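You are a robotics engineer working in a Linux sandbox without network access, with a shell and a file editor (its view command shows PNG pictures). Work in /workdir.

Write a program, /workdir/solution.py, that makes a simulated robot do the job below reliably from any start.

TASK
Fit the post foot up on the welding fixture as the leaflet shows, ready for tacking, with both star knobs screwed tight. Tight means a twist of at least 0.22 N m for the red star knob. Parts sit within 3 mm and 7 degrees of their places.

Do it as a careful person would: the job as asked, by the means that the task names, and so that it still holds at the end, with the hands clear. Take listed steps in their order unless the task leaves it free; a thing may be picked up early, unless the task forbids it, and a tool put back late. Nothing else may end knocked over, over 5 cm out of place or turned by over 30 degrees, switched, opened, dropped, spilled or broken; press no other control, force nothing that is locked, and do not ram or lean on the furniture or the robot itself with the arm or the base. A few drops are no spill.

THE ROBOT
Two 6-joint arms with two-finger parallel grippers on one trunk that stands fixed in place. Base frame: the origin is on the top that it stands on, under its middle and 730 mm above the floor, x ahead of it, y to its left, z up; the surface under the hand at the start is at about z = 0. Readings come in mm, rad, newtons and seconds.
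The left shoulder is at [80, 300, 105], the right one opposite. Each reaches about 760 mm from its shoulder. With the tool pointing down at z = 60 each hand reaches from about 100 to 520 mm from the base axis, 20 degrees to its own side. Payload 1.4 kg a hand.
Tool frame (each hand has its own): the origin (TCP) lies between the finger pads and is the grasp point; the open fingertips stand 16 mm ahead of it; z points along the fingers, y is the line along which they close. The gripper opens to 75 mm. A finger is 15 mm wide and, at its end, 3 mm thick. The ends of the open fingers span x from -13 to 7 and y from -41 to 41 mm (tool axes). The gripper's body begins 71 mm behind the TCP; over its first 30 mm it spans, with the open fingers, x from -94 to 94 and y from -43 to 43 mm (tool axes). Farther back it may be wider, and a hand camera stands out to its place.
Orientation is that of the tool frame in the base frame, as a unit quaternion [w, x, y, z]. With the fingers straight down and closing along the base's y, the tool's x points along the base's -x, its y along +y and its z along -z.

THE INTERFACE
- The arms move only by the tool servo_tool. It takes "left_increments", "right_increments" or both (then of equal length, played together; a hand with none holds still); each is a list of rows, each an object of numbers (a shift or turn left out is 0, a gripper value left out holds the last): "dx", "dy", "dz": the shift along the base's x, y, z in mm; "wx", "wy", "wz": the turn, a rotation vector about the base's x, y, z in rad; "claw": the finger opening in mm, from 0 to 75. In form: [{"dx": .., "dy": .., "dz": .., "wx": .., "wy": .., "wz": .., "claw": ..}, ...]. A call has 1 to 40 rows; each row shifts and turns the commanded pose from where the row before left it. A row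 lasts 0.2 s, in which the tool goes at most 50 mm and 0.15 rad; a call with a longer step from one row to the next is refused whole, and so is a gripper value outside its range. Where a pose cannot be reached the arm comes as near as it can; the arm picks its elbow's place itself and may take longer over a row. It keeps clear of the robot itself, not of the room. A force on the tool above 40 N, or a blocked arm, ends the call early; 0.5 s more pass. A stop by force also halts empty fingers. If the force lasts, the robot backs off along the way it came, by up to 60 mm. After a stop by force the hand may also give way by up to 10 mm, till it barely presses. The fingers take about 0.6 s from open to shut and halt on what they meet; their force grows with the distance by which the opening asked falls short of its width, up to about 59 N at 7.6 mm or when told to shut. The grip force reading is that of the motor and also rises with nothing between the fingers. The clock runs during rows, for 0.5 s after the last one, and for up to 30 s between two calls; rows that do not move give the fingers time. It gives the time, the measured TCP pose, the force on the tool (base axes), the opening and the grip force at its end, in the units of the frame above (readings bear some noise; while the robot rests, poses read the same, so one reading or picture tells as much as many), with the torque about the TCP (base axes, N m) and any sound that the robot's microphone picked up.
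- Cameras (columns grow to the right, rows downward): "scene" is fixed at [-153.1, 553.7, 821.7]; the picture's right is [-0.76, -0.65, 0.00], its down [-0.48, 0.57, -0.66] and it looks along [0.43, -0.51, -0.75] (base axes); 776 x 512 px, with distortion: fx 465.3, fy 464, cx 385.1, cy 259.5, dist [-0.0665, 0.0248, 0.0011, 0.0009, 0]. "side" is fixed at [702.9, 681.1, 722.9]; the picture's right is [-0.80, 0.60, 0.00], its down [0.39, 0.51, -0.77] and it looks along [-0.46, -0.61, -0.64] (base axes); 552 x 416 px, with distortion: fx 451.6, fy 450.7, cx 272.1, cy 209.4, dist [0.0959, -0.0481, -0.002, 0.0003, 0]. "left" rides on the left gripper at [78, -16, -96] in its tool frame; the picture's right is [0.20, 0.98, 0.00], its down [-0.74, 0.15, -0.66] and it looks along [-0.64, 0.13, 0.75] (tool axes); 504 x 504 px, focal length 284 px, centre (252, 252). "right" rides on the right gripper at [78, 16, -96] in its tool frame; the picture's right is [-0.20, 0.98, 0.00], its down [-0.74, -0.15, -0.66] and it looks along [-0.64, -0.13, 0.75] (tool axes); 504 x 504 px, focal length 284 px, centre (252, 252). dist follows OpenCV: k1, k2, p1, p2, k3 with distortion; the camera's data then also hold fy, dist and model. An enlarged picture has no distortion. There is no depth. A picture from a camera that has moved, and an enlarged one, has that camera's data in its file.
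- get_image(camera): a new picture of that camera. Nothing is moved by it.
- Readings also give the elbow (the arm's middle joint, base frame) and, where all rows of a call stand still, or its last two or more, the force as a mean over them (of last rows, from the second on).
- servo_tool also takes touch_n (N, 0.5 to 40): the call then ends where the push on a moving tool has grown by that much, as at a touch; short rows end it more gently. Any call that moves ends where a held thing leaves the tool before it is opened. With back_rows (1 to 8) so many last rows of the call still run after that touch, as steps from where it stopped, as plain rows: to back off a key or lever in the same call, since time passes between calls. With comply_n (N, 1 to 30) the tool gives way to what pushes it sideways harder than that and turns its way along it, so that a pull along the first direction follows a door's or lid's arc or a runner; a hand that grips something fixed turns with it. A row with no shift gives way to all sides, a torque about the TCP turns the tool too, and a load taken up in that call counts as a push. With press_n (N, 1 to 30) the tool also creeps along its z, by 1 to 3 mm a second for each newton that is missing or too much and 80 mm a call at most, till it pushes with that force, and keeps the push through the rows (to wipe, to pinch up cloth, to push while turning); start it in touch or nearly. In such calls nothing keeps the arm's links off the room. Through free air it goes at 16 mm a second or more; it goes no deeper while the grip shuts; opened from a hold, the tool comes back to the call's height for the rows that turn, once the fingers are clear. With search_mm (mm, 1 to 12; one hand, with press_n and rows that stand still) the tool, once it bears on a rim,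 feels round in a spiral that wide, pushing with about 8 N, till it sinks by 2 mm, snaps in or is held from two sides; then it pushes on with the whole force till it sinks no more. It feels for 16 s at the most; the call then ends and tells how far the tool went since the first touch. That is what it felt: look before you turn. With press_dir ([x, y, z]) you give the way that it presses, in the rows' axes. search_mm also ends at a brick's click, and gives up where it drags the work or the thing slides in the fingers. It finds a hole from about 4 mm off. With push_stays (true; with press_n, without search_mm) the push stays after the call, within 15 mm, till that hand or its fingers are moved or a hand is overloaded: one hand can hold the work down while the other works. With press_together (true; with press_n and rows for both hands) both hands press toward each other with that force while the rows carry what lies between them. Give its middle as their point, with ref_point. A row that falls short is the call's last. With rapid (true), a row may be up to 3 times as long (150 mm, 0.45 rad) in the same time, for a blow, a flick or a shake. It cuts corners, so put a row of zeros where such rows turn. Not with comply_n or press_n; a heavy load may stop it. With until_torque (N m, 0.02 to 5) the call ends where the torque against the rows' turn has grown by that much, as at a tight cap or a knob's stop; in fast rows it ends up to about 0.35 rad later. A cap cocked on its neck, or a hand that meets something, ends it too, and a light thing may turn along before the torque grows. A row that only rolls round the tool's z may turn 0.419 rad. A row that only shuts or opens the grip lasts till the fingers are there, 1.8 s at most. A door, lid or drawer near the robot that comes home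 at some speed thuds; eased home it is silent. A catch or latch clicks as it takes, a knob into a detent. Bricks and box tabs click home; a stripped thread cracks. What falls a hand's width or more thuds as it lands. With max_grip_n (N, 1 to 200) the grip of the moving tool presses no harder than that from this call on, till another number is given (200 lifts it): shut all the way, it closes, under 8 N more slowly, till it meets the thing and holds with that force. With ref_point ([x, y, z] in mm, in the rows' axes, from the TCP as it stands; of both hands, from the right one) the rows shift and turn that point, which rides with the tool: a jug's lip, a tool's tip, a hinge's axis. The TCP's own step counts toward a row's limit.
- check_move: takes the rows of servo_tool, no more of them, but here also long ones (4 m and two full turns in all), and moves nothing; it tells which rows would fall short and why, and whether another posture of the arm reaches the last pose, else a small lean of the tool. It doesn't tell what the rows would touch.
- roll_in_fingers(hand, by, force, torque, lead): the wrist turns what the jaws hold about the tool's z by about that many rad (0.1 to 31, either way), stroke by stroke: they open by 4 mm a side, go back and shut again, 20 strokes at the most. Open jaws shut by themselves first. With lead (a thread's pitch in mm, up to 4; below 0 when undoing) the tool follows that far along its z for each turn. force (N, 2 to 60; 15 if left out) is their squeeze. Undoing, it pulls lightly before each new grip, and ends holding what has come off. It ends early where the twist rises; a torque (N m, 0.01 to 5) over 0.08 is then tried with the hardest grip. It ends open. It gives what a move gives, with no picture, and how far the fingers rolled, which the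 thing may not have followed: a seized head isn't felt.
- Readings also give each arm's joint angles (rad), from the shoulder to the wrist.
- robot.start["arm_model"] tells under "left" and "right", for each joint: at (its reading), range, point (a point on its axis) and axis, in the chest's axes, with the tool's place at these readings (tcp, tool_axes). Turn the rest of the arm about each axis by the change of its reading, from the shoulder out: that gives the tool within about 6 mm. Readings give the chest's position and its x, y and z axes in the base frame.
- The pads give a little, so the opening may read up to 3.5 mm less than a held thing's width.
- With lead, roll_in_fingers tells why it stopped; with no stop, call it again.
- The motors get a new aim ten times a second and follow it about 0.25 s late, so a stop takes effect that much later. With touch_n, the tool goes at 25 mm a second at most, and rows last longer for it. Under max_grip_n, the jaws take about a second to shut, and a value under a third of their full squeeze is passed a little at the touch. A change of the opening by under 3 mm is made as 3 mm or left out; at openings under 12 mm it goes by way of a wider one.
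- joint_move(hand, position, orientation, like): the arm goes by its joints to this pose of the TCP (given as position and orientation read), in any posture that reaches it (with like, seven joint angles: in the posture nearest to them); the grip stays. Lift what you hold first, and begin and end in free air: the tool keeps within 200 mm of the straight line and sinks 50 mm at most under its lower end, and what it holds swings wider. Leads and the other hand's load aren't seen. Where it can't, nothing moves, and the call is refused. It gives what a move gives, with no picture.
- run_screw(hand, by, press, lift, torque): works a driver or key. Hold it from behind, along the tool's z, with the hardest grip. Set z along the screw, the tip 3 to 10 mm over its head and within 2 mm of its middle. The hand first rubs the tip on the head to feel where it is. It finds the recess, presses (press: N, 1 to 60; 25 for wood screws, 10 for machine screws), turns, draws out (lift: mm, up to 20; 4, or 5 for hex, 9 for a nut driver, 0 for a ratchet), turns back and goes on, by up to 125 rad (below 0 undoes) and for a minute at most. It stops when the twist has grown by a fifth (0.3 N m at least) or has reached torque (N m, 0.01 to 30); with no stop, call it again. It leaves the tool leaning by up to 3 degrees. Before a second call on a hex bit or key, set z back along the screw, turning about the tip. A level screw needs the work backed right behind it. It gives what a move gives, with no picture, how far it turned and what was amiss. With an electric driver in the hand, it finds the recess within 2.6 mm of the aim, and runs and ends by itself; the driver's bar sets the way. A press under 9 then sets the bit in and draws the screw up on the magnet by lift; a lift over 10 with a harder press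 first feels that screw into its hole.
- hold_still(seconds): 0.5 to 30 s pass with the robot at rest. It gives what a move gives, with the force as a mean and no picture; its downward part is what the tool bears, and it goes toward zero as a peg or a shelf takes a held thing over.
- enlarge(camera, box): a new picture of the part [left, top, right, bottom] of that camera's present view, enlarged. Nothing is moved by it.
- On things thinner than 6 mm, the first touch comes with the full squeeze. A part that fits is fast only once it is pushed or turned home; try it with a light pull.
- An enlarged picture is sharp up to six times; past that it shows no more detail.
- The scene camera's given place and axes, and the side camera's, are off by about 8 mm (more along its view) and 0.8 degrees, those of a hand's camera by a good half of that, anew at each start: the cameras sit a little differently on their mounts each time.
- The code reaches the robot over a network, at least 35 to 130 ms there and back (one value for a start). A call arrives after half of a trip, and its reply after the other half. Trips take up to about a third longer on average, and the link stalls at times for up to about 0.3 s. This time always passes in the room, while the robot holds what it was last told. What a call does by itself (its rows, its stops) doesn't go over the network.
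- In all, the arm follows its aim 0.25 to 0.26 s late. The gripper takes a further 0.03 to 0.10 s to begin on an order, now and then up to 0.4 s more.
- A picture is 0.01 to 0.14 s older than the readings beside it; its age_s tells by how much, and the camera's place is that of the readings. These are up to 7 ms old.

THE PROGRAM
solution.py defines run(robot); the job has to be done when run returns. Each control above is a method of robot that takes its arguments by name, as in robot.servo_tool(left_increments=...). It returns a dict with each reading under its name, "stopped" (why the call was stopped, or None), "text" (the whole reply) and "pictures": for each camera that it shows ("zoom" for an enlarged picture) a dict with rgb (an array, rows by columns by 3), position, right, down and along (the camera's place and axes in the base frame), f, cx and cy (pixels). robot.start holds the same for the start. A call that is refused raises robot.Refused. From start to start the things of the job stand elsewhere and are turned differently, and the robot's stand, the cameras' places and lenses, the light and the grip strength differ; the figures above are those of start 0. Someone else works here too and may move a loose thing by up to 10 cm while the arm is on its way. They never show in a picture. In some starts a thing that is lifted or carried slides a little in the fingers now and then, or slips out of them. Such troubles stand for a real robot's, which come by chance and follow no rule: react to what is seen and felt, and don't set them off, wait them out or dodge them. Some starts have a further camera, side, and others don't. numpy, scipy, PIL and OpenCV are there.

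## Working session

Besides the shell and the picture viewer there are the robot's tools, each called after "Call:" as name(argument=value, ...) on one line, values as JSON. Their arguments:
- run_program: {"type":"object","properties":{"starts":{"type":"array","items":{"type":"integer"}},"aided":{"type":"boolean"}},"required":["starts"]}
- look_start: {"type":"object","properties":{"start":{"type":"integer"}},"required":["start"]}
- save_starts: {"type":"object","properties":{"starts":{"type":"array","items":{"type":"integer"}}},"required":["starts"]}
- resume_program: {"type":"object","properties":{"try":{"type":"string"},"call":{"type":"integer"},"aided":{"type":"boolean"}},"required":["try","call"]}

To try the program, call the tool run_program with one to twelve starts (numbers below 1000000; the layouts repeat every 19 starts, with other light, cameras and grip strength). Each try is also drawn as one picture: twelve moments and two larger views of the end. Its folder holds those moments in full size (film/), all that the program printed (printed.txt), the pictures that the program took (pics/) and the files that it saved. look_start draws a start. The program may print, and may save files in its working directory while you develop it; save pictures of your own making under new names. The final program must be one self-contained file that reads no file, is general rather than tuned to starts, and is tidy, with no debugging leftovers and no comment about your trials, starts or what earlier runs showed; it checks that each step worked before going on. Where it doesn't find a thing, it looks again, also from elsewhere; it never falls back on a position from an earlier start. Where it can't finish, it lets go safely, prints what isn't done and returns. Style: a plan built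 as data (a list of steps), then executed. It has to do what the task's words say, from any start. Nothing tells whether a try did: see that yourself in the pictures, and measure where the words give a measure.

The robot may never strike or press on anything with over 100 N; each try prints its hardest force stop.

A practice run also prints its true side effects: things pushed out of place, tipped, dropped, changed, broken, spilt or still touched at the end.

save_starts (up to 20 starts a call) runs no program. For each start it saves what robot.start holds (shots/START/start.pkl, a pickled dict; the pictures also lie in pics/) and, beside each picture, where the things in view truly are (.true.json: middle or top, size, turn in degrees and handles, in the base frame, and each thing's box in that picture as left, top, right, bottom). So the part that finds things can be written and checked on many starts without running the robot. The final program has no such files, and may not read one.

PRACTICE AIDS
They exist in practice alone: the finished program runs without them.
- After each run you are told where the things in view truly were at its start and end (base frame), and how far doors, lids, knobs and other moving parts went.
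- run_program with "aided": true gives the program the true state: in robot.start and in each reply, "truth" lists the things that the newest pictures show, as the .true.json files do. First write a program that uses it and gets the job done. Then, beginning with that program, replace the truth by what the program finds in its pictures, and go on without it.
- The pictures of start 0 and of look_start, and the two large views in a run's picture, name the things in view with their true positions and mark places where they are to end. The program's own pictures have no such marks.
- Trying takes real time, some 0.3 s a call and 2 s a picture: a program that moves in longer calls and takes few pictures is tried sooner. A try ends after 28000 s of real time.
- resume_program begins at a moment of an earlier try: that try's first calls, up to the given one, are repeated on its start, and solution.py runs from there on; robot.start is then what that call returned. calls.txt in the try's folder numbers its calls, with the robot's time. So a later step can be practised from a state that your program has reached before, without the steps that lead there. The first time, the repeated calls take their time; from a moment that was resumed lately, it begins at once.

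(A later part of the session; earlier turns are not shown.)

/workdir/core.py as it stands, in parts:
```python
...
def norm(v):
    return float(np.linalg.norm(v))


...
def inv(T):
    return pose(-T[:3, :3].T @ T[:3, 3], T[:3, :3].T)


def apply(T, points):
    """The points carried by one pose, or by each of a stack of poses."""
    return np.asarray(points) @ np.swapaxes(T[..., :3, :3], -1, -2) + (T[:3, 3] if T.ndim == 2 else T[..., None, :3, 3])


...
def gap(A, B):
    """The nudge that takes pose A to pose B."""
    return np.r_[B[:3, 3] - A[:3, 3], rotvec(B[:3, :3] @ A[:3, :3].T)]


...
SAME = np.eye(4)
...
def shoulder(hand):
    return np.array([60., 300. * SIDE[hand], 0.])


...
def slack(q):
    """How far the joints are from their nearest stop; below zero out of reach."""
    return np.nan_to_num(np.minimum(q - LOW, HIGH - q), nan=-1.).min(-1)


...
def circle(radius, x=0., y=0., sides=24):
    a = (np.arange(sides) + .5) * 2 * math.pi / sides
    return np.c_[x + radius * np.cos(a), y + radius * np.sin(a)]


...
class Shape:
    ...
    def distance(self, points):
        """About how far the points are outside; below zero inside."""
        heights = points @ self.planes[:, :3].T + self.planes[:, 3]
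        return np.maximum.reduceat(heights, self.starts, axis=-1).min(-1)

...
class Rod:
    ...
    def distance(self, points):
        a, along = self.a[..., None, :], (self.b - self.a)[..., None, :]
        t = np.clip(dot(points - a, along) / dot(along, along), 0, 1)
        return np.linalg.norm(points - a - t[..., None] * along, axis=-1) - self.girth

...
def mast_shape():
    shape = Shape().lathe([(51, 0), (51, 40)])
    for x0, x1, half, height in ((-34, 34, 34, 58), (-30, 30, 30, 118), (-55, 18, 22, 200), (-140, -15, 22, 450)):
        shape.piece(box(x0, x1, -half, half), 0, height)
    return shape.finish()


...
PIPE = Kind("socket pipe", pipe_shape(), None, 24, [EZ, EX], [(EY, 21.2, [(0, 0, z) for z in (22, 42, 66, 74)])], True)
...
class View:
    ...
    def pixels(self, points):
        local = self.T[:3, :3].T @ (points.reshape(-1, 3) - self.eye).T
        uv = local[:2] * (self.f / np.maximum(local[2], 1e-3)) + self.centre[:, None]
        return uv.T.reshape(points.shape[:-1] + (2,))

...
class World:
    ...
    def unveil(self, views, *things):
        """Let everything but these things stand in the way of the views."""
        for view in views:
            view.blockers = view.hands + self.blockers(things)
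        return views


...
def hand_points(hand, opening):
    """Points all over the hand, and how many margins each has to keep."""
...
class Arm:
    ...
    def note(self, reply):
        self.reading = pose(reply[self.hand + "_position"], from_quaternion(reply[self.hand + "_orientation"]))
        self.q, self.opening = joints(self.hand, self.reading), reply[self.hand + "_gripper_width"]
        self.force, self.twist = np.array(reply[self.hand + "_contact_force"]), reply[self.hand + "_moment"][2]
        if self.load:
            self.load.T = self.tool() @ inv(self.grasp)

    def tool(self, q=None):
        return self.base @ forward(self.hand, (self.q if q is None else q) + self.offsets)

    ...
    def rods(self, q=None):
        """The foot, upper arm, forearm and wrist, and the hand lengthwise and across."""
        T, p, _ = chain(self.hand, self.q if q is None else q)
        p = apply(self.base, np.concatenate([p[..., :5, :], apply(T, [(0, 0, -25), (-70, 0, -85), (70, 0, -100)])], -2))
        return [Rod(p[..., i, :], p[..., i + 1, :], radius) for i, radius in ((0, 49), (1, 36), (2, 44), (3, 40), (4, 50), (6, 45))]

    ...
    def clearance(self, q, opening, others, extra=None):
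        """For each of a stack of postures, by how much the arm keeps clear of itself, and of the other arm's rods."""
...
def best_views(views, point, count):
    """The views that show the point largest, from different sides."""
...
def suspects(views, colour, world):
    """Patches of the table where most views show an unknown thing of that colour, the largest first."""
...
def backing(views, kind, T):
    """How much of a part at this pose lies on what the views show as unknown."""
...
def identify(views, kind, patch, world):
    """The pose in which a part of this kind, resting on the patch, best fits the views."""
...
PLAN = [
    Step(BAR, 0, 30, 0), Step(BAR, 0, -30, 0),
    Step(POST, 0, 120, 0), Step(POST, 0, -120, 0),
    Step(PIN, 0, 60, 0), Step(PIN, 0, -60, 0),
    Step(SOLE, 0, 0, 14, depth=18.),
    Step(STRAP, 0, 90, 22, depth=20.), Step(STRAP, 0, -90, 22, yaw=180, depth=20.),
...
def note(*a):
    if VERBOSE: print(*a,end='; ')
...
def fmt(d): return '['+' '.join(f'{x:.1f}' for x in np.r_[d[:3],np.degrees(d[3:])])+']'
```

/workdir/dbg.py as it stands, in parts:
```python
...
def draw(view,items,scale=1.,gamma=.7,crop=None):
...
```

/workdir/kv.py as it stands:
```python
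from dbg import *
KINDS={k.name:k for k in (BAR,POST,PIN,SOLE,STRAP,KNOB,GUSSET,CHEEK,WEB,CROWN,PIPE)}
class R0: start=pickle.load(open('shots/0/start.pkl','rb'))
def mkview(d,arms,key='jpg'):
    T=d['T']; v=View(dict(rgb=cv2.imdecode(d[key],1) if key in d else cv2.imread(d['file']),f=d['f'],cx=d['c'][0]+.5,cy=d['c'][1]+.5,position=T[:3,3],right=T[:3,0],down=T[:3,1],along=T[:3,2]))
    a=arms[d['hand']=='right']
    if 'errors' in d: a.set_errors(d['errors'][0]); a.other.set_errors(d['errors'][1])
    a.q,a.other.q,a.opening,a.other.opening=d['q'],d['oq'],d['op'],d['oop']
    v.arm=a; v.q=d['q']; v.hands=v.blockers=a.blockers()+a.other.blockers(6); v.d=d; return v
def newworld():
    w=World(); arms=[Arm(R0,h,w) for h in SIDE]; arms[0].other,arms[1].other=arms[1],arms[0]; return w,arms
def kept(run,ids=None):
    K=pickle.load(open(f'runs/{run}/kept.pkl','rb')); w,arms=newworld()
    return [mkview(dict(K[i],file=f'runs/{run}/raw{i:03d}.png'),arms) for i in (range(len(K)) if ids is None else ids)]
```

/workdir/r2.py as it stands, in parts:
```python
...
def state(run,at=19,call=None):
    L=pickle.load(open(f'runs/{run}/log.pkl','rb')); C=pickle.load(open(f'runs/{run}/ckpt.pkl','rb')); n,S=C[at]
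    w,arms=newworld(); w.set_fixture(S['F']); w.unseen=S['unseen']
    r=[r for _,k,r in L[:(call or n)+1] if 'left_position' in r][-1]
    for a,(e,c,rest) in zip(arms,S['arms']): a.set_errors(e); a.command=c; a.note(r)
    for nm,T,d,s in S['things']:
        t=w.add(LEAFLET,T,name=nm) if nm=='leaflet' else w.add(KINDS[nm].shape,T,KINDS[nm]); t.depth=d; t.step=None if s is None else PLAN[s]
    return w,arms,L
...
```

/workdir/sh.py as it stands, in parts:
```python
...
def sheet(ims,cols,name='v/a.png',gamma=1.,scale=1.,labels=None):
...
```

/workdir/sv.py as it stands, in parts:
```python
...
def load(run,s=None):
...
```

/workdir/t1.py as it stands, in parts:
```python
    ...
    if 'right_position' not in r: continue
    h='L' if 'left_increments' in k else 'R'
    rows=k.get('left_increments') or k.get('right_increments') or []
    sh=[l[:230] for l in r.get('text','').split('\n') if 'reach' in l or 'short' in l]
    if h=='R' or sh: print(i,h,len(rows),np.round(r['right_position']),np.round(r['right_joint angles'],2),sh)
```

```bash
cd /workdir && head -c 2600 runs/037_start10/notes.txt; echo; echo ......; sed -n '/^@17/,$p' runs/037_start10/notes.txt | cut -c1-1500 | sed 's/dip \[[^]]*\] /d/g' | head -c 6000
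```

```text
patch 104 [503. 329.   9.] knob 0.69; found star knob [499. 329.  11.] 1.0; patch 90 [393. 108.  11.] knob 0.69; found star knob [392. 107.  13.] 1.0; patch 186 [540. 509.   9.] strap 0.86; found clamp strap [541. 509.   6.] 1.0; patch 150 [129. 173.   9.] strap 0.86; found clamp strap [129. 173.   6.] 1.0; patch 51 [497. 634.   9.] post 0.61; found heel post [488. 632.  21.] 1.0; patch 36 [450. 237.   9.] post 0.73; found heel post [446. 237.  21.] 1.0; patch 35 [507. 242.   9.] pin 0.51; found locating pin [503. 244.  23.] 1.0; patch 26 [496. 448.   9.] pin 0.6; found locating pin [493. 447.  23.] 1.0; patch 331 [157. 570.   9.] bar 0.68; closer rests rest bar [157. 570.   9.] 0.76 0.71; found rest bar [158. 571.   9.] 1.0; #0; #1; patch 229 [560. 359.  17.] pipe 0.77; found socket pipe [554. 338.  13.] 0.15; patch 172 [266. 380.   9.] bar 0.66; closer rests rest bar [266. 380.   9.] 0.67 0.7; found rest bar [269. 376.   8.] 0.0; #2; #3; 
views 37; 
survey 0 44; 
@0 call 104 t 419 cpu 44; 
pick rest bar left 1.4; seen 0.76 559 [-1.9 4.4 -0.5 1.1 -1.2 -0.8]; #4; grip -0.3 [0.2 -0.5 -1.0 -0.0 -0.1 0.0]; 
seat rest bar left 0.2; bear 0.78 2398; bear 0.82 4097; narrow/wide 0.36 0.6; load 0.36 408 [0.3 -0.1 -1.4 0.4 -0.1 -0.1]; #5; #6; dip [0. 0.] [-1.8  1.6 -3.7] -3.3; dip [0. 0.] [-1.1  0.5 -3.9] -3.9; dip [0.25 0.  ] [-0.9 -0.1 -4.2] -4.2; dip [0.25 0.  ] [-0.6  0.3 -4.2] -4.2; dip [0.5 0. ] [ 2.5 -0.5 -9.9] -9.9; down -0.3 [-0.6  0.1 -0.3]; bear 0.73 2169; bear 0.85 4183; sits 0.68 817 [0.1 0.0 -0.4 1.4 0.4 0.7]; #7; #8; 
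@1 call 126 t 473 cpu 46; 
pick rest bar left 14.1; seen 0.67 722 [-0.6 0.6 0.7 -2.5 -2.5 -0.0]; #9; grip -0.2 [-0.4 0.6 -1.1 -0.0 0.0 0.1]; 
hand_over rest bar left 11.6; narrow/wide 0.61 0.62; load 0.61 398 [-0.9 0.0 -1.0 0.5 -3.1 -0.0]; #10; other 0.85 [-1.2 3.4 -2.6 0.1 1.1 0.0]; #11; other 0.85 [-1.5 3.2 -2.3 0.2 1.4 0.4]; #12; at [0.7 1.0 1.7 0.2 -0.3 -0.3]; grip -0.3 [1.5 -1.4 -0.1 0.0 0.5 -0.0]; 
seat rest bar right 0.4; bear 0.77 2170; bear 0.71 2701; narrow/wide 0.54 0.55; load 0.54 670 [0.2 0.8 -0.7 -0.2 -1.0 -0.1]; #13; #14; dip [0. 0.] [ 2.1 -4.6 -1.9] -4.1; dip [0. 0.] [-0.5  0.5 -1.9] -1.9; dip [ 0.25 -0.25] [ 0.6  3.5 -1.9] -1.9; dip [ 0.25 -0.25] [-2.3 -0.9 -2.1] -2.1; dip [ 0.25 -0.25] [ -0.1  -0.7 -13.4] -13.4; down -1.2 [-1.  -2.5 -3. ]; bear 0.73 2043; bear 0.73 2913; sits 0.72 907 [-0.2 -0.3 -0.6 0.3 0.2 -0.1]; #15; #16; 
@2 call 164 t 581 cpu 51; 
pick heel post left 2.2; SHORT []; seen 0.67 399 [1.5 -2.9 0.0 0.0 0.0 -0.0]; #17; grip -1.4 [-0.2 0.1 0.2 0.0 0.1 0.1]; 
seat heel post left 0.4; bear 0.71 1440; bear 
......
@17 call 616 t 1722 cpu 81; 
pick crown plate right 3.8; seen 0.94 1168 [2.0 0.3 -0.7 0.4 -0.1 0.0]; #101; grip 0.0 [-0.9 -0.9 0.8 0.0 -0.0 -0.3]; 
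seat crown plate right 2.0; bear 0.65 1876; bear 0.66 1305; narrow/wide 0.81 0.81; load 0.81 951 [-1.9 0.3 1.2 -0.3 -0.8 -0.2]; #102; #103; d[ 1.1  0.3 -2.1] 1.6; d[-0.4 -1.5  1.6] 1.6; d[ 0.6 -0.4  0.6] 0.6; d[-0.3 -0.6  1.2] 1.2; d[-1.  -0.1  0.8] 0.8; d[-1.7  1.   1. ] 1.0; d[-1.6  0.4  1. ] 1.0; d[ 0.2  1.6 -2.1] -2.3; d[ 0.3  0.4 -0. ] -0.0; d[-0.6  0.3  0.3] 0.3; bear 0.66 1993; bear 0.67 1355; narrow/wide 0.76 0.75; load 0.76 933 [-2.7 0.2 0.1 -0.5 -4.1 0.1]; #104; #105; d[ 0.1  1.5 -3.3] 2.2; d[ 0.1 -1.3 -0.6] -0.6; d[ 0.5 -0.6 -0.6] -0.6; d[ 0.1  0.3 -0.6] -0.6; d[-0.4  0.7 -0.6] -0.6; d[ 0.2  0.8 -1.3] -1.3; d[-0.5 -0.6 -0.5] -0.5; d[ 0.3  0.8 -1.6] -1.6; d[ 1.  -0.3 -0.8] -0.8; d[-1.  -1.7 -0.8] -0.8; bear 0.64 1890; bear 0.68 1387; narrow/wide 0.51 0.77; load 0.77 926 [-3.2 0.2 -0.2 -0.4 -5.8 0.2]; #106; #107; d[0.4 1.5 1.5] 1.5; d[0.6 1.6 0.7] 0.7; d[-0.2  0.3  3. ] 3.0; d[ 0.  -1.7  3.4] 3.4; d[ 0.8 -1.2  2. ] 2.0; d[1.6 1.2 4.5] 4.5; d[ 0.3 -0.9  4.4] 4.4; d[-1.9 -1.5  1.5] 1.5; d[0.2 1.3 0.8] 0.8; d[-0.6  0.3  2.2] 2.2; 
TROUBLE the right arm cannot reach a pose; 
seat crown plate right 10.0; 
TROUBLE the right arm cannot reach a pose; patch 432 [178. -17.   9.] plate 0.84; found crown plate [178. -18.   3.] 1.0; 
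pick crown plate left 3.5; seen 0.63 1016 [-0.2 -0.9 -0.0 -0.0 0.0 0.1]; #108; grip -0.3 [-1.2 -0.9 0.6 0.1 -0.1 -0.0]; 
seat crown plate left 0.6; bear 0.74 2297; bear 0.64 3011; narrow/wide 0.83 0.83; load 0.83 1577 [1.4 -0.1 0.9 -0.1 4.3 -0.4]; #109; #110; d[-1.5 -1.2 -8.3] -8.3; down 0.2 [-0.5  0.4 -2. ]; bear 0.72 2832; bear 0.66 2812; sits 0.79 1592 [-0.7 -0.1 -0.1 -0.6 -0.2 0.1]; #111; #112; 
@18 call 701 t 1939 cpu 88; 
TROUBLE there is no way to move the socket pipe; SHORT []; patch 231 [556. 356.  17.] pipe 0.72; found socket pipe [554. 338.  13.] -0.11; 
TROUBLE there is no way to move the socket pipe; patch 177 [404.  35.  11.] pipe 0.71; found socket pipe [390.  46.  42.] 1.0; 
pick socket pipe left 2.3; seen 0.64 590 [-0.7 -0.6 0.0 -0.1 0.0 0.0]; #113; grip -1.0 [-0.6 0.1 -1.1 -0.1 -0.6 -0.2]; 
seat socket pipe left 0.6; bear 0.66 3690; bear 0.73 2668; narrow/wide 0.76 0.76; load 0.76 796 [-0.7 -0.1 -0.6 0.0 -0.2 -0.0]; #114; #115; d[ -0.2   0.8 -10.3] -10.3; down 0.1 [ 0.6  0.6 -0.2]; bear 0.63 3384; bear 0.63 3140; sits 0.68 700 [0.1 0.0 0.1 0.0 0.1 0.0]; #116; #117; 
@19 call 738 t 2093; 
```

```bash
cd /workdir && cat runs/037_start*/notes.txt | grep -o "pick [a-z ]* \(left\|right\) [0-9.]*; seen [0-9.]*" | awk '{k=$2" "$3; s[k]=s[k]" "substr($NF,2)} END{for(k in s) print k, s[k]}'; cat nb.py; cat f1.py
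```

```text
socket pipe  .69 .64 .86 .75 .79 .63 .61 .74 .92 .73
clamp strap  .84 .86 .76 .84 .19 .85 .95 .94 .9 .05 .88 .94 .87 .87 .84 .93 .87 .87 .8 .01 .96 .89
heel post  .66 .77 .76 .77 .77 .73 .75 .73 .72 .77 .75 .74 .79 .8 .76 .72 .8 .79 .71 .8
locating pin  .73 .69 .74 .73 .77 .76 .8 .74 .79 .73 .76 .73 .79 .76 .79 .76 .78 .82 .77
gusset plate  .67 .78 .87 .44 .79 .7 .76 .8 .74 .85 .71 .87 .74 .54 .75 .9 .51 .81 .8 .86 .75 .73
sole plate  .78 .73 .69 .8 .68 .57 .82 .76 .81
web plate  .68 .74 .72 .71 .63 .77 .68 .77 .73 .74 .64 .76 .74 .73 .76 .82 .81 .81
cheek plate  .71 .72 .5 .52 .64 .68 .78 .76 .69 .71 .62 .56 .77 .72 .82 .77 .78 .8
star knob  .69 .7 .72 .74 .71 .75 .72 .73 .75 .66 .69 .8 .79 .76 .74 .72 .73 .75
rest bar  .65 .7 .76 .67 .62 .79 .8 .61 .69 .49 .71 .57 .68 .6 .84 .8 .06 .73 .55
crown plate  .81 .94 .63 .8 .77 .9 .88 .83 .78 .83
import re,sys
# brief notes: per move only dips count and odd values
for run in sys.argv[1:]:
    print('==',run); out=''
    for l in open(f'runs/{run}/notes.txt').read().split('\n')[1:]:
        if l.startswith('@'): out+='\n'+' '.join(l.split()[:1]+l.split()[4:5]).strip(';')+': '; continue
        if l.startswith(('TROUBLE','FAILED')): out+='!!'+l.split(';')[0][8:].replace('the ','')+' '+' '.join(re.findall(r'found [^;]*',l))+' | '; continue
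        w=l.split(';')[0].split()
        if not w or w[0] not in('pick','seat','park','hand_over'): continue
        s=f'{w[0]} {w[-2][0]}{w[-1]}'
        for key in ('seen','load','other','sits'):
            v=re.findall(key+r' ([\d.]+)',l)
            if v: s+=f' {key[:2]}'+'/'.join(x[1:] for x in v)
        if 'dip' in l: s+=f' d{l.count("dip ")}'
        if 'STOP' in l and 'sweep' not in l: s+=' STOP'
        if 'sweep' in l: s+=' tw '+' '.join(re.findall(r'\d+:[-\d.]+',l)[-1:])
        out+=s+' | '
    print(out.strip())
from sv import *
import core,time
core.VERBOSE=int(sys.argv[2]) if len(sys.argv)>2 else 0
for s in eval(sys.argv[1]):
    run=f'runs/014_start{s}'; D,V,w,arms=load(run); V=V[:-6]; w.set_fixture(D['F']); t=time.time()
    f=find_leaflet(V,w); w.add(LEAFLET,f.T,name='leaflet'); print(s,'leaflet',round(f.share,2),fmt(gap(SAME,inv(w.fixture)@f.T)),end=' ')
    m=find_racked(V,w); print([round(t.merit,2) for t in w.things if t.kind],round(time.time()-t,1))
    m=find_loose(V,w,m+LOOSE,lambda *a:[]); out=[]
    T=truths(run,D['F'])
    for th in w.things:
        if th.kind in LOOSE:
            c=[t for t in T if th.name in t['name']]; t0=min(c,key=lambda t:norm(t['c']-th.middle)) if c else None
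            top=apply(th.T,th.shape.corners)[:,2].max(); tilt=np.degrees(np.arccos(np.clip(th.T[2,2],-1,1)))
            e=norm((t0['c']-th.middle)[:2]) if t0 else -1
            bad=t0 and (e>2.5 or abs(top-t0['foot_top_z'][1])>2.5 or abs(tilt-t0['tilt'])>6)
            out.append(f"{th.name.split()[-1]} "+(f" [e{e:.1f} top{top:.0f} tilt{tilt:.0f}"+(f" vs {t0['foot_top_z'][1]:.0f} {t0['tilt']}]" if t0 else "]") if bad else ''))
    print('   ',', '.join(out),'MISSING' if m else '',[k.name for k in m],round(time.time()-t,1))
    if 0: pickle.dump([(t.name,t.T) for t in w.things if t.kind or t.name=='leaflet'],open(run+'/found.pkl','wb'))
```

```bash
cd /workdir && cat > t4.py <<'E'
from r2 import *
def views(run,arms): return [mkview(d,arms,'png') for d in pickle.load(open(f'runs/{run}/views.pkl','rb'))]
if __name__=='__main__':
  ims=[]
  for run,p in (('037_start10',(554,338,13)),('037_start4',(551,397,14))):
    w,arms,L=state(run,0); V=views(run,arms); p=np.array(p,float)
    lf=[t for t in w.things if t.name=='leaflet'][0]; print(apply(inv(lf.T),p).round(), fmt(gap(SAME,inv(w.fixture)@lf.T)))
    for v in best_views(V,p,3):
        it=[(t.shape,t.T) for t in w.things if t.name=='leaflet' or norm(t.middle-p)<5]
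        im=draw(v,it,2); c=v.pixels(p)*2; ims.append(cv2.getRectSubPix(im,(440,440),tuple(float(x) for x in c)))
  sheet(ims,3)
E
python3 t4.py
```

```text
[  5. 167.  12.] [253.39  -9.62 -21.65  -0.26   2.11   1.85]
[ 27. 317.  12.] [220.88  -9.49 -23.01   0.18  -0.3    0.28]
```

View /workdir/v/a.png

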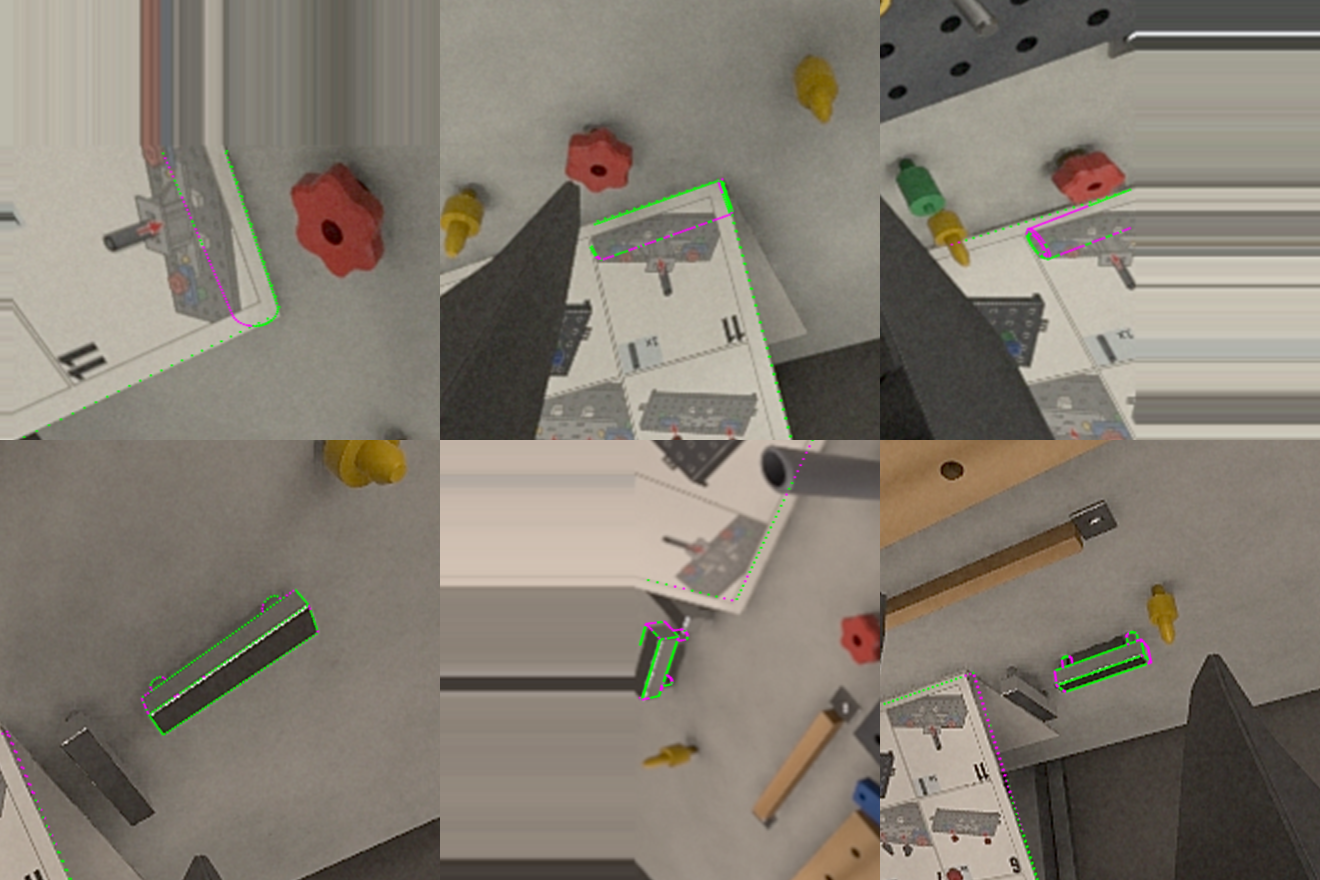

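```bash
cd /workdir && cat > t5.py <<'E'
from t4 import *
run='037_start10'; p=np.array((554,338,13.))
w,arms,L=state(run,0); V=views(run,arms)
t=[t for t in w.things if norm(t.middle-p)<5][0]; w.things.remove(t)
P=suspects(V,None,w); w.unveil(V)
patch=min(P,key=lambda q:norm(q.mean(0)-p)); print(len(patch),patch.min(0),patch.max(0))
B=best_views(V,patch.mean(0),4)
f=identify(V,PIPE,patch,w); print(f.T.round(1),f.share,f.length,f.merit,backing(B,PIPE,f.T))
ims=[]
for v in B:
    im=draw(v,[(PIPE.shape,f.T)],1); im[v.odd[0],0]=255; im[~v.odd[1]]//=2
    for u in v.pixels(patch): cv2.circle(im,tuple(int(x) for x in u),0,(0,0,255))
    ims.append(im)
sheet(ims,2)
E
python3 t5.py
```

```text
227 [536. 308.   9.] [605.         401.          33.79473877]
[[  0.    1.    0.1 551.8]
 [  0.1  -0.1   1.  295.6]
 [  1.    0.   -0.1  17. ]
 [  0.    0.    0.    1. ]] 0.8748498783685219 200.63240020116933 0.7966925002672468 0.73913044
```

View /workdir/v/a.png

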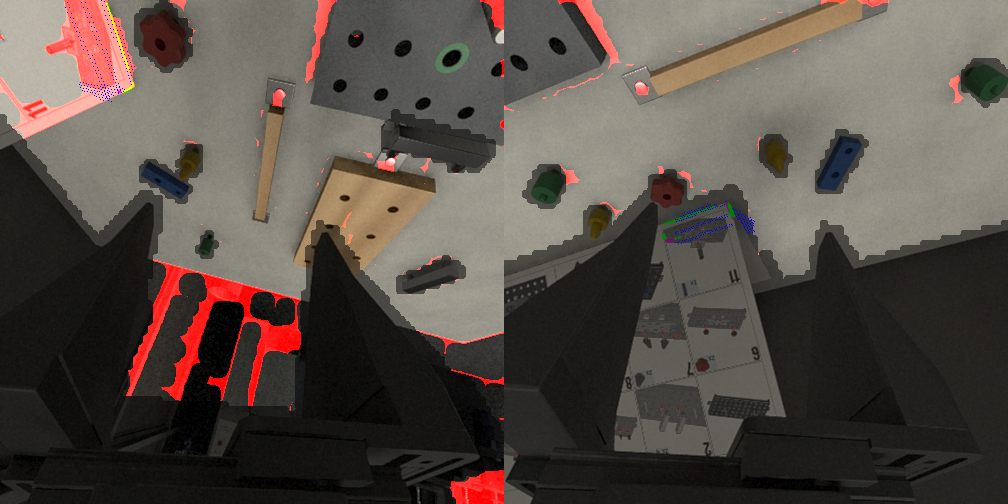

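```bash
cd /workdir && cat > t6.py <<'E'
from r2 import *
import re,glob
rows=[]
for run in sorted(glob.glob('runs/03[4-9]_start*')+glob.glob('runs/04*_start*')):
    try: C=pickle.load(open(run+'/ckpt.pkl','rb'))
    except Exception: continue
    F=list(C.values())[0][1]['F']; i=0
    for l in open(run+'/notes.txt').read().split('\n'):
        if l.startswith('@'): i=int(l.split()[0][1:])
        if l.startswith('seat') and 'dip' in l:
            w=l.split(';')[0].split(); r=norm((F@PLAN[i].place)[:2,3]-shoulder(w[-2])[:2])
            rows.append((w[2] if w[2]!='plate' else w[1],round(r),float(w[-1]),l.count('dip '),'sits' in l,run[6:8]+'_'+run[14:]))
for k in dict.fromkeys(r[0] for r in rows):
    print(k,' '.join(f'{r[1]}:{r[3]}{"" if r[4] else "!"}' for r in sorted(rows,key=lambda r:r[1]) if r[0]==k))
E
python3 t6.py
```

```text
bar 158:1 197:1 202:12 233:2 248:2 249:1 255:5 258:3 258:1 268:2 288:1 300:1 316:2 336:3 337:3 343:1 344:3 345:2 350:4 357:2 381:12 381:4 388:6 393:1 416:2 466:1 481:11 485:21 494:1 494:1 495:3 501:3 511:5 517:1 519:3 551:3
post 133:2 226:3 235:1 237:2 237:2 240:2 250:2 255:1 261:2 261:2 261:2 266:2 270:1 271:1 281:3 281:3 297:1 297:1 329:2 330:1 331:2 337:2 346:2 347:2 348:1 348:1 412:7 412:1 417:2 422:1 425:2 464:1 635:1
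pin 144:2 191:2 220:1 240:1 247:2 248:2 248:1 253:6 253:1 260:2 261:2 287:2 288:2 291:2 298:5 309:1 316:2 317:1 330:2 365:2 366:2 384:1 393:1 393:1 405:2 405:3 416:2 472:2 475:1 481:2 492:2 492:5
sole 176:1 260:1 267:1 272:2 272:2 279:1 284:2 336:1 340:1 410:1 417:1 419:1 455:1 460:1
strap 135:2 236:2 241:2 242:1 244:2 254:1 256:1 273:1 273:3 281:3 285:2 297:2 298:1 310:2 312:1 317:5 327:1 341:2 370:2 388:7 388:4 404:2 429:1 429:1 447:1 456:2
knob 135:2 236:2 241:1 242:1 244:2 254:2 256:1 273:1 273:1 281:1 285:2 297:1 298:1 310:1 312:1 317:1 326:5! 326:5! 326:1 327:1 336:2 341:2 349:1 352:1 370:5! 370:1 370:1 388:2 388:1 404:3!
gusset 155:2 247:2 254:4 257:1 267:2 269:2 291:3 302:3 312:6 316:7 361:8 365:4 382:9 389:5 392:3 426:1 439:2 446:2 448:2 470:3 486:1 507:19 512:3 515:1
cheek 165:8 187:11 247:3 254:4 259:4 266:2 271:2 274:6 281:8 285:1 293:2 297:2 325:3 329:2 347:5 351:2 401:2 408:13 410:2 419:4 426:4 428:2 448:9 464:6
web 165:1 187:1 253:1 260:1 264:1 268:1 273:1 275:1 276:1 281:1 287:4 293:1 324:1 328:1 348:1 352:1 396:1 403:1 406:2 424:1 431:1 433:1 441:1 470:1
crown 267:1 272:1 284:2 336:2 340:2 410:1 417:1 419:1 455:1 504:2 538:30! 543:2 546:3
pipe 176:21 260:4 267:1 272:1 279:1 284:11 323:1 336:1 340:1 358:1 358:1 410:2
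```

```bash
cd /workdir && cat > t7.py <<'E'
from r2 import *
import glob,re,sys
for run in sorted(glob.glob(sys.argv[1])):
    if run.endswith('037_start4'): continue
    L=pickle.load(open(run+'/log.pkl','rb'))
    for i,(n,k,r) in enumerate(L):
        sh=[l for l in r.get('text','').split('\n') if 'out of reach' in l]
        if sh:
            h='left' if 'left_increments' in k else 'right'
            print(run[5:],i,h,np.round(r[h+'_position']),np.round(np.array(r[h+'_joint angles'])[[0,1,3,4,5,6]],2),r[h+'_gripper_width'],re.sub(r'.*?\(row \d+: ','',sh[0])[:150])
E
python3 t7.py 'runs/037_start*'; python3 nb.py 037_start13 | head -12
```

```text
037_start0 187 left [168. 321. 113.] [-0.61 -0.24  2.19  1.49  1.42  0.46] 44.1 the arm would meet the robot's body; short by 4.0 mm and 0.035 rad)
037_start10 165 left [468. 601. 145.] [-0.48  0.84  0.62  1.51  1.8  -1.76] 44.0 joint 4 at its end (1 is at the shoulder); short by 9.0 mm and 0.035 rad)
037_start10 704 left [346. 225. 254.] [ 0.77 -0.02  1.64  1.53  2.33 -1.48] 74.8 joint 4 at its end (1 is at the shoulder); short by 5.0 mm and 0.035 rad)
037_start12 407 right [ 419. -156.  207.] [0.17 0.44 1.03 1.52 1.28 0.96] 54.8 joint 4 at its end (1 is at the shoulder); short by 16.0 mm and 0.07 rad)
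037_start13 269 left [121. 176.  78.] [ 1.25 -0.45  2.34  1.23  1.46 -1.02] 45.8 the arm would meet the robot's body; short by 5.0 mm and 0.0 rad)
037_start13 272 left [119. 170.  28.] [ 1.26 -0.39  2.51  1.    1.44 -1.03] 45.8 the arm would meet the robot's body; short by 5.0 mm and 0.0 rad)
037_start13 288 left [128. 188.  77.] [ 0.96 -0.52  2.38  1.28  1.27 -1.3 ] 45.8 the arm would meet the robot's body; short by 8.0 mm and 0.0 rad)
037_start13 291 left [125. 183.  31.] [ 0.97 -0.5   2.55  1.07  1.25 -1.31] 45.8 the arm would meet the robot's body; short by 4.0 mm and 0.0 rad)
037_start13 307 right [100. 171.  85.] [1.52 0.47 1.45 0.72 1.81 0.57] 33.8 the arm would meet the robot's body; short by 13.0 mm and 0.0 rad)
037_start13 308 right [ 99. 172.  57.] [1.53 0.49 1.52 0.64 1.83 0.57] 33.8 the arm would meet the robot's body; short by 6.0 mm and 0.017 rad)
037_start13 309 right [ 98. 170.  52.] [1.53 0.5  1.52 0.64 1.84 0.57] 33.8 the arm would meet the robot's body; short by 4.0 mm and 0.017 rad)
037_start13 325 left [107. 166.  74.] [ 0.74 -0.53  2.44  1.26  0.92 -1.51] 33.0 the arm would meet the robot's body; short by 9.0 mm and 0.0 rad)
037_start13 328 left [104. 160.  31.] [ 0.75 -0.47  2.6   1.05  0.88 -1.52] 33.0 the arm would meet the robot's body; short by 4.0 mm and 0.0 rad)
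037_start13 344 left [128. 179.  76.] [ 1.46 -0.24  2.3   1.27  1.71 -0.8 ] 46.9 the arm would meet the robot's body; short by 11.0 mm and 0.0 rad)
== 037_start13
@0 425: pick l1.6 se.8 | seat l0.2 lo.34/.44 si.59 d4 | 
@1 492: pick l1.7 se.61 | seat l0.2 lo.49 si.65 d1 | 
@2 533: pick l4.6 se.73 | seat l0.6 lo.77 si.9 d1 | 
@3 570: pick l1.7 se.75 | seat l0.4 lo.56 si.65 d1 | 
@4 616: pick l3.1 se.8 | seat l0.9 lo.6 si.71 d2 | 
@5 656: pick l2.1 se.74 | seat l0.6 lo.49 si.69 d2 | 
@6 713: pick r1.4 se.8 | seat r0.2 lo.73 si.78 d1 | 
@7 758: pick l4.7 se.9 | seat l1.5 lo.81 si.83 d1 | 
@8 805: pick r1.7 se.05 | !!clamp strap is not where it was found clamp strap [110. 152.   6.] 1.0 | pick l2.1 se.89 | !!left arm fell short of its aim found clamp strap [110. 151.   6.] 1.0 | pick l3.3 se.71 | !!left arm fell short of its aim found clamp strap [111. 151.   6.] 1.0 | pick r5.0 | !!right arm fell short of its aim found clamp strap [110. 151.   6.] 1.0 | pick l6.9 se.74 | !!left arm fell short of its aim found clamp strap [110. 151.   6.] 1.0 | pick l8.3 se.79 | park l6.3 lo.67 si.85 | pick r1.7 se.88 | seat r0.2 lo.76 si.8 d2 | 
@9 1242: pick l1.9 se.75 | seat l0.3 lo.72 si.64 d1 tw 2221:0.49 | 
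@10 1419: pick r1.4 se.72 | seat r0.2 lo.63 si.76 d2 tw 2166:0.5 | 
```

```bash
cd /workdir && cat c8.py; cat > t8.py <<'E'
from r2 import *
import glob,re,sys
w,arms=newworld()
for run in sorted(glob.glob('runs/03[3-9]_start*')):
    try: L=pickle.load(open(run+'/log.pkl','rb'))
    except Exception: continue
    last=None
    for i,(n,k,r) in enumerate(L):
        sh=[l for l in r.get('text','').split('\n') if "robot's body" in l or 'other' in l and 'reach' in l]
        if sh:
            a=arms[0 if 'left_increments' in k else 1]
            for b in arms: b.note(r)
            if last is not None and np.abs(last-a.q).max()<.1: continue
            last=a.q
            P=apply(a.tool(),hand_points(a.hand,round(a.opening))[0])
            ds=[(rod.distance(P).min(),j,o) for o,b in enumerate((a,a.other)) for j,rod in enumerate(b.rods()) if o or j<2]
            d,j,o=min(ds); rod=(a,a.other)[o].rods()[j]; m=rod.distance(P).argmin()
            print(run[5:],i,a.hand[0],a.tool()[:3,3].round(),round(a.opening),'clear',np.round(a.clearance(a.q[None],a.opening,a.other.rods())).ravel(),'rod',o,j,round(d),'pt',apply(inv(a.tool()),P[m]).round(),P[m].round(),'mast',round(mast_shape().distance(P).min()),'minx',P[P[:,0].argmin()].round())
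E
python3 t8.py | cut -c1-220
```

```text
from c3 import *
from kv import newworld
w,arms=newworld(); A={a.hand:a for a in arms}
def cl(b):
    a=A[b[0]]; o=a.other
    c=a.clearance(b[1][None],75,o.rods(b[2])); c2=o.clearance(b[2][None],75,a.rods(b[1]))
    return c[0][0],c[1][0],c2[1][0]
for name,S in (('other',[b for b in B+EV if b[3] and b[5]<1.6]),('own',[b for b in B if not b[3] and b[4]=='own' and b[5]<1.6])):
    X=np.array([cl(b) for b in S]); k=1 if name=='other' else 0
    print(name,np.sort(X[:,k]).round().astype(int))
X=np.array([cl(b) for b in FREE]); print('free',[np.sort(X[:,k])[:30].round().astype(int) for k in (0,1)])
print(len(hand_hull('left',75)),len(hand_points('left',75)[0]))
for b in [b for b in B+EV if (b[3] or b[4]=='own') and b[5]<1.6]:
    c=cl(b)
    if c[1 if b[3] else 0]>5:
        F,G=feats([b]); print(b[3],b[4],np.round(c),detail(b),round(F['hand-hand'][0]),round(F['link-link'][0]),round(G['mast-hand'][0]),round(G['mast-link'][0]),b[1].round(1),round(b[5],1))
034_start11 148 r [110. 162.  41.] 26 clear [197. -17.] rod 1 0 13 pt [-98. -35. -64.] [ 92. 246. 128.] mast 82 minx [ 29. 194. 138.]
034_start11 213 r [102. 175.  55.] 26 clear [188. -30.] rod 1 0 9 pt [-90. -35. -57.] [ 84. 253. 134.] mast 93 minx [ 18. 204. 150.]
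034_start11 232 l [251. 287. 191.] 75 clear [82.  8.] rod 1 4 49 pt [ 101.  -34. -106.] [141. 225. 271.] mast 195 minx [127. 246. 264.]
034_start11 236 r [123. 138.  55.] 16 clear [195.   2.] rod 1 0 41 pt [-98. -30. -64.] [ 98. 222. 139.] mast 64 minx [ 39. 172. 149.]
034_start11 238 l [252. 286. 192.] 75 clear [84.  8.] rod 1 4 48 pt [ 101.  -34. -106.] [142. 224. 272.] mast 194 minx [128. 244. 265.]
034_start11 240 r [123. 139.  56.] 16 clear [195.   2.] rod 1 0 41 pt [-98. -30. -64.] [ 98. 222. 140.] mast 64 minx [ 39. 172. 150.]
034_start11 242 l [252. 286. 192.] 75 clear [84.  8.] rod 1 4 48 pt [ 101.  -34. -106.] [142. 224. 273.] mast 194 minx [128. 244. 265.]
034_start15 231 r [301. 149.  96.] 19 clear [203.   8.] rod 1 4 48 pt [ -4. -46. -90.] [242. 196. 164.] mast 92 minx [103. 130. 186.]
034_start2 217 l [186. 240.  79.] 22 clear [  6. 324.] rod 0 0 3 pt [-53. -46. -66.] [ 92. 238.  99.] mast 84 minx [  6. 160. 174.]
034_start2 309 r [170.  77. 151.] 21 clear [182.  16.] rod 1 4 44 pt [ -96.   32. -116.] [228. 126. 285.] mast 39 minx [ 51.  53. 240.]
034_start4 227 l [166. 343.  47.] 30 clear [  3. 396.] rod 0 0 3 pt [ 90.  -5. -87.] [ 99. 262. 116.] mast 198 minx [ 89. 246. 132.]
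034_start4 418 l [169. 277.  48.] 32 clear [ -1. 340.] rod 0 0 -1 pt [ -4. -46. -66.] [125. 282. 115.] mast 154 minx [125. 282. 115.]
034_start9 182 r [ 100. -167.   88.] 30 clear [  3. 263.] rod 0 1 3 pt [ 106.    9. -106.] [  38. -280.  166.] mast 62 minx [  18. -264.  168.]
034_start9 217 r [ 102. -165.   59.] 30 clear [  0. 228.] rod 0 0 0 pt [ 90.   5. -87.] [  59. -249.  141.] mast 63 minx [  28. -247.  161.]
034_start9 232 r [ 101. -167.   86.] 30 clear [  2. 258.] rod 0 1 2 pt [ 106.    9. -106.] [  40. -278.  167.] mast 63 minx [  20. -262.  169.]
037_start0 187 l [168. 321. 113.] 44 clear [ 17. 331.] rod 0 0 17 pt [ 6. 25. 14.] [141. 324. 102.] mast 218 minx [133. 350. 177.]
037_start13 269 l [121. 176.  78.] 46 clear [ 30. 302.] rod 0 0 29 pt [  8. -43. -48.] [ 98. 213. 128.] mast 60 minx [ 31. 133. 154.]
037_start13 272 l [119. 170.  28.] 46 clear [ 28. 298.] rod 0 0 28 pt [ 12. -45. -64.] [100. 213.  92.] mast 51 minx [ 29. 130. 106.]
037_start13 288 l [128. 188.  77.] 46 clear [ 20. 326.] rod 0 0 20 pt [  8. -43. -48.] [111. 231. 124.] mast 78 minx [ 49. 155. 169.]
037_start13 291 l [125. 183.  31.] 46 clear [ 16. 323.] rod 0 0 16 pt [  4. -46. -78.] [112. 232. 107.] mast 70 minx [ 47. 155. 126.]
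037_start13 307 r [ 99. 171.  85.] 34 clear [217.   2.] rod 1 1 42 pt [-86.  46. -66.] [ 94. 225. 189.] mast 29 minx [-11.  78. 126.]
037_start13 325 l [107. 166.  74.] 33 clear [ 23. 334.] rod 0 0 23 pt [  4. -46. -78.] [108. 231. 137.] mast 80 minx [ 60. 155. 187.]
037_start13 328 l [105. 160.  31.] 33 clear [ 19. 331.] rod 0 0 19 pt [ -4. -46. -90.] [109. 227. 107.] mast 77 minx [ 58. 154. 145.]
037_start13 344 l [128. 179.  76.] 47 clear [ 36. 274.] rod 0 0 36 pt [  7. -43. -43.] [ 95. 203. 121.] mast 43 minx [ 23. 123. 117.]
```

```bash
cd /workdir && cat c3.py | head -50; ls *.py | tr '\n' ' '; tail -c 2500 runs/036_start10/solution.py
```

```text
from c2 import *
EV=[]
for s in (2,11,15):
    L=pickle.load(open(f'runs/034_start{s}/log.pkl','rb')); c=0
    for i,(n,k,r) in enumerate(L):
        t=r.get('text','')
        if 'out of reach' in t:
            h='left' if 'left hand out' in t else 'right'; q=[joints(x,pose(r[x+'_position'],from_quaternion(r[x+'_orientation']))) for x in (h,O[h])]
            if not EV or np.abs(EV[-1][1]-q[0]).max()>.1: EV.append((h,*q,'other arm' in t,f'{s}:{i}',0))
def detail(b):
    (Ta,pa),(Tb,pb)=geo([b]); best=[]
    for h,T,sg,q in ((b[0],Ta[0],segs(Tb,pb),b[2]),(O[b[0]],Tb[0],segs(Ta,pa),b[1]))[:2 if b[3] else 0]+((b[0],Ta[0],segs(Ta,pa),b[1]),)*(not b[3]):
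        P=hand_points(h,75)[0]
        for j in ('base','up','fore','wr')[:4 if b[3] else 2]:
            a,e=sg[j][0][0],sg[j][1][0]; d=Rod(a,e,0).distance(apply(T,P)); i=d.argmin(); p=apply(T,P[i]); u=unit(e-a); lat=rot(EZ*q[0])@EY
            best.append((round(d[i]),j,P[i].round(),np.round([(p-a)@u,(p-a)@lat,(p-a)@cross(lat,u)])))
    return min(best,key=lambda x:x[0])
if __name__=='__main__':
  F,G=feats(EV)
  for i,b in enumerate(EV): print(b[4],b[3],detail(b),round(F['hand-hand'][i]),round(G['mast-hand'][i]),round(G['mast-link'][i]))
  F,G=feats(B)
  for i,b in enumerate(B):
    d=detail(b)
    if d[0]>52 and F['hand-hand'][i]>15 and G['mast-hand'][i]>10 and G['mast-link'][i]>60 and b[5]<1.5: print(b[3],d,round(F['hand-hand'][i]),round(b[5],1))
an1.py an2.py build.py c1.py c2.py c3.py c4.py c5.py c6.py c7.py c8.py core.py d1.py d2.py d3.py d4.py d5.py dbg.py dev.py devlog.py e1.py e2.py e3.py e4.py ed.py f1.py f2.py f3.py f4.py f5.py fc.py fitk0.py fs.py g1.py k1.py k2.py k3.py k4.py kin.py kin1.py kv.py lay.py lg.py lib0.py log0.py m1.py m2.py m3.py m4.py m5.py m6.py m7.py mo.py mos.py mv0.py nb.py o1.py o2.py o3.py o4.py o5.py o6.py opt.py p1.py p2.py p3.py p4.py p5.py p6.py pnp0.py poses1.py r1.py r2.py sh.py solution.py stub.py sv.py t1.py t2.py t3.py t4.py t5.py t6.py t7.py t8.py x1.py x10.py x11.py x12.py x2.py x3.py x4.py x5.py x6.py x7.py x8.py x9.py tail: cannot open 'runs/036_start10/solution.py' for reading: No such file or directory
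```

```bash
cd /workdir && cat c1.py c2.py | head -70; cat x12.py; ls runs/036_start10 runs/035_start0
```

```text
from core import *
import pickle,re
from scipy.optimize import least_squares
np.set_printoptions(linewidth=200,suppress=True)
D=pickle.load(open('runs/035_start0/checks.pkl','rb'))+pickle.load(open('runs/035_start1/checks.pkl','rb'))
O={'left':'right','right':'left'}
B=[];FREE=[]
for mode,h,QA,QB,t in D:
    m=re.search(r'row (\d+): ([^;]*); short by ([\d.]+) mm and ([\d.]+)',t)
    if not m: FREE+=[(h,QA[i],QB[i]) for i in (39,36,30,24)]; continue
    k=int(m.group(1))-1
    if k<7: continue
    T=forward(h,QA); s=np.r_[0,np.cumsum(np.linalg.norm(np.diff(T[:,:3,3],axis=0),axis=1))]; a=np.r_[0,np.cumsum([norm(gap(x,y)[3:]) for x,y in zip(T,T[1:])])]
    s=s+a*150; back=float(m.group(3))+150*float(m.group(4)); kk=np.interp(s[k]-back,s[5:],np.arange(5,40))
    q=np.array([np.interp(kk,np.arange(40),QA[:,j]) for j in range(6)])
    B.append((h,q,QB[-1],'other' in m.group(2),mode,k-kk))
def segd(a,b,c,d):
    t=np.linspace(0,1,21)[:,None]; P=a[...,None,:]+t*(b-a)[...,None,:]; u=(d-c)[...,None,:]
    w=np.clip(dot(P-c[...,None,:],u)/(dot(u,u)+1e-9),0,1); return np.linalg.norm(P-c[...,None,:]-w[...,None]*u,axis=-1).min(-1)
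def geo(S):
    out=[]
    for side in (0,1):
        R=[chain(s[0] if side==0 else O[s[0]],s[1+side]) for s in S]; out.append((np.array([r[0] for r in R]),np.array([r[1] for r in R])))
    return out
def segs(T,p):
    tp=lambda v: T[:,:3,:3]@np.array(v,float)+T[:,:3,3]
    return dict(base=(p[:,0],p[:,0]+[0,0,105]),up=(p[:,1],p[:,2]),fore=(p[:,2],p[:,3]),wr=(p[:,3],p[:,4]),hand=(p[:,4],tp((-44,0,-70))),fing=(tp((-22,0,-70)),tp((0,0,0))),cam=(tp((78,0,-96)),tp((78,0,-97))))
if __name__=='__main__':
  S=[b for b in B if b[3]]; (Ta,pa),(Tb,pb)=geo(S); A,Bb=segs(Ta,pa),segs(Tb,pb)
  M={(i,j):segd(*A[i],*Bb[j]) for i in A for j in Bb}; keys=list(M); X=np.array([M[k] for k in keys]).T
  best=X.argmin(1)
  for n,k in enumerate(keys):
    if (best==n).any(): print(k,np.sort(X[best==n,n]).round())
  S=[b for b in B if not b[3]]; (Ta,pa),(Tb,pb)=geo(S); A=segs(Ta,pa); z=np.zeros((len(S),3))
  body=dict(base=A['base'],up=A['up'],mast=(z,z+[0,0,600]),obase=segs(Tb,pb)['base'])
  M={(i,j):segd(*A[i],*body[j]) for i in A for j in body if not(j in('base','up') and i in('base','up','fore'))}; keys=list(M); X=np.array([M[k] for k in keys]).T; best=X.argmin(1)
  print()
  for n,k in enumerate(keys):
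    if (best==n).any(): print(k,np.sort(X[best==n,n]).round())
from c1 import *
def feats(S):
    (Ta,pa),(Tb,pb)=geo(S); A,Bb=segs(Ta,pa),segs(Tb,pb); F={}
    PA=np.array([apply(T,hand_points(s[0],75)[0]) for T,s in zip(Ta,S)]); PB=np.array([apply(T,hand_points(O[s[0]],75)[0]) for T,s in zip(Tb,S)])
    for j in ('base','up','fore','wr'):
        F['hand-'+j]=np.minimum(Rod(*Bb[j],0).distance(PA).min(1),Rod(*A[j],0).distance(PB).min(1))
    F['hand-hand']=np.array([np.linalg.norm(a[::2,None]-b[::2],axis=2).min() for a,b in zip(PA,PB)])
    F['link-link']=np.min([segd(*A[i],*Bb[j]) for i in('up','fore','wr') for j in ('base','up','fore','wr')],0)
    G={}
    for j in ('base','up'): G['own-'+j]=Rod(*A[j],0).distance(PA).min(1)
    G['obase']=Rod(*Bb['base'],0).distance(PA).min(1)
    m=mast_shape(); G['mast-hand']=m.distance(PA).min(1)
    G['mast-link']=np.min([m.distance(np.linspace(*A[j],12,axis=1)).min(1) for j in('up','fore','wr')],0)
    return F,G
def show(F,off):
    keys=list(F); X=np.array([F[k] for k in keys]).T; best=(X-off).argmin(1)
    for n,k in enumerate(keys): print(k,np.sort(X[best==n,n]).round().astype(int))
if __name__=='__main__':
    F,_=feats([b for b in B if b[3]]); show(F,[44,44,40,40,0,80]); print()
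    _,G=feats([b for b in B if not b[3]]); show(G,[44,44,44,0,40]); print('free')
    F,G=feats(FREE)
    for k,v in {**F,**G}.items(): print(k,np.sort(v)[:14].round().astype(int))

import pickle,time
def note(*a): pass
def rows_for(hand,qs,T):
    rows=[]
    for t in forward(hand,np.array(qs)):
        d=gap(T,t); d=np.r_[d[:3].round(1),d[3:].round(4)]; rows.append(dict(zip(ROW_KEYS,d.tolist()))); T=nudge(T,d)
    return rows
def run(robot):
    w=World(); arms=[Arm(robot,h,w) for h in SIDE]; arms[0].other,arms[1].other=arms[1],arms[0]
    for a in arms: a.travel(a.home,landing=True)
    rng=np.random.default_rng(int(abs(robot.start['left_position'][0]*1000+robot.start['right_position'][1]*77))); out=[]
    def rand(a,mode):
        while 1:
            q=rng.uniform(LOW+.1,HIGH-.1); q[0]=-SIDE[a.hand]*rng.uniform(-.6,2.0); T=forward(a.hand,q); p=T[:3,3]
            if not(25<p[2]<320 and T[2,2]<.1) : continue
            pts=chain(a.hand,q)[1]
            if pts[3,2]<70 or pts[4,2]<70: continue
            r=norm(p[:2]-shoulder(a.hand)[:2])
            if mode=='own' and r<110 and q[0]*SIDE[a.hand]>-1: return q
            if mode=='mast' and norm(p[:2])<130: return q
            if mode=='foot' and norm(p[:2]-shoulder(a.other.hand)[:2])<170: return q
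            if mode=='mid' and abs(p[1])<110 and 200<p[0]<400 and p[2]>100: return q
            if mode=='home':
                q=a.home+rng.uniform(-1,1,6)*[.9,.1,.1,.2,.9,1.8]
                if slack(q)>.05: return q
    for i in range(260):
        a=arms[i%2]; b=a.other; mode=['own','mast','foot','foot','mid','mid'][i//2%6]
        qb=rand(b,'mid' if mode=='mid' else 'home') if mode in('mid','foot') else b.aim
        qa=rand(a,mode); s=np.r_[np.zeros(6),np.linspace(0,1,35)[1:]**.6]; sb=np.r_[np.linspace(0,1,7)[1:],np.ones(34)]
        QA=a.aim+np.outer(s,qa-a.aim); QB=b.aim+np.outer(sb,qb-b.aim)
        try: r=robot.check_move(**{a.hand+'_increments':rows_for(a.hand,QA,a.command),b.hand+'_increments':rows_for(b.hand,QB,b.command)})
        except robot.Refused as e: r={'text':'REFUSED '+str(e)}
        out.append((mode,a.hand,QA,QB,r['text']))
    pickle.dump(out,open('checks.pkl','wb'))
runs/035_start0:
calls.txt
checks.pkl
film
film.png
pics
printed.txt
solution.py

runs/036_start10:
pics
```

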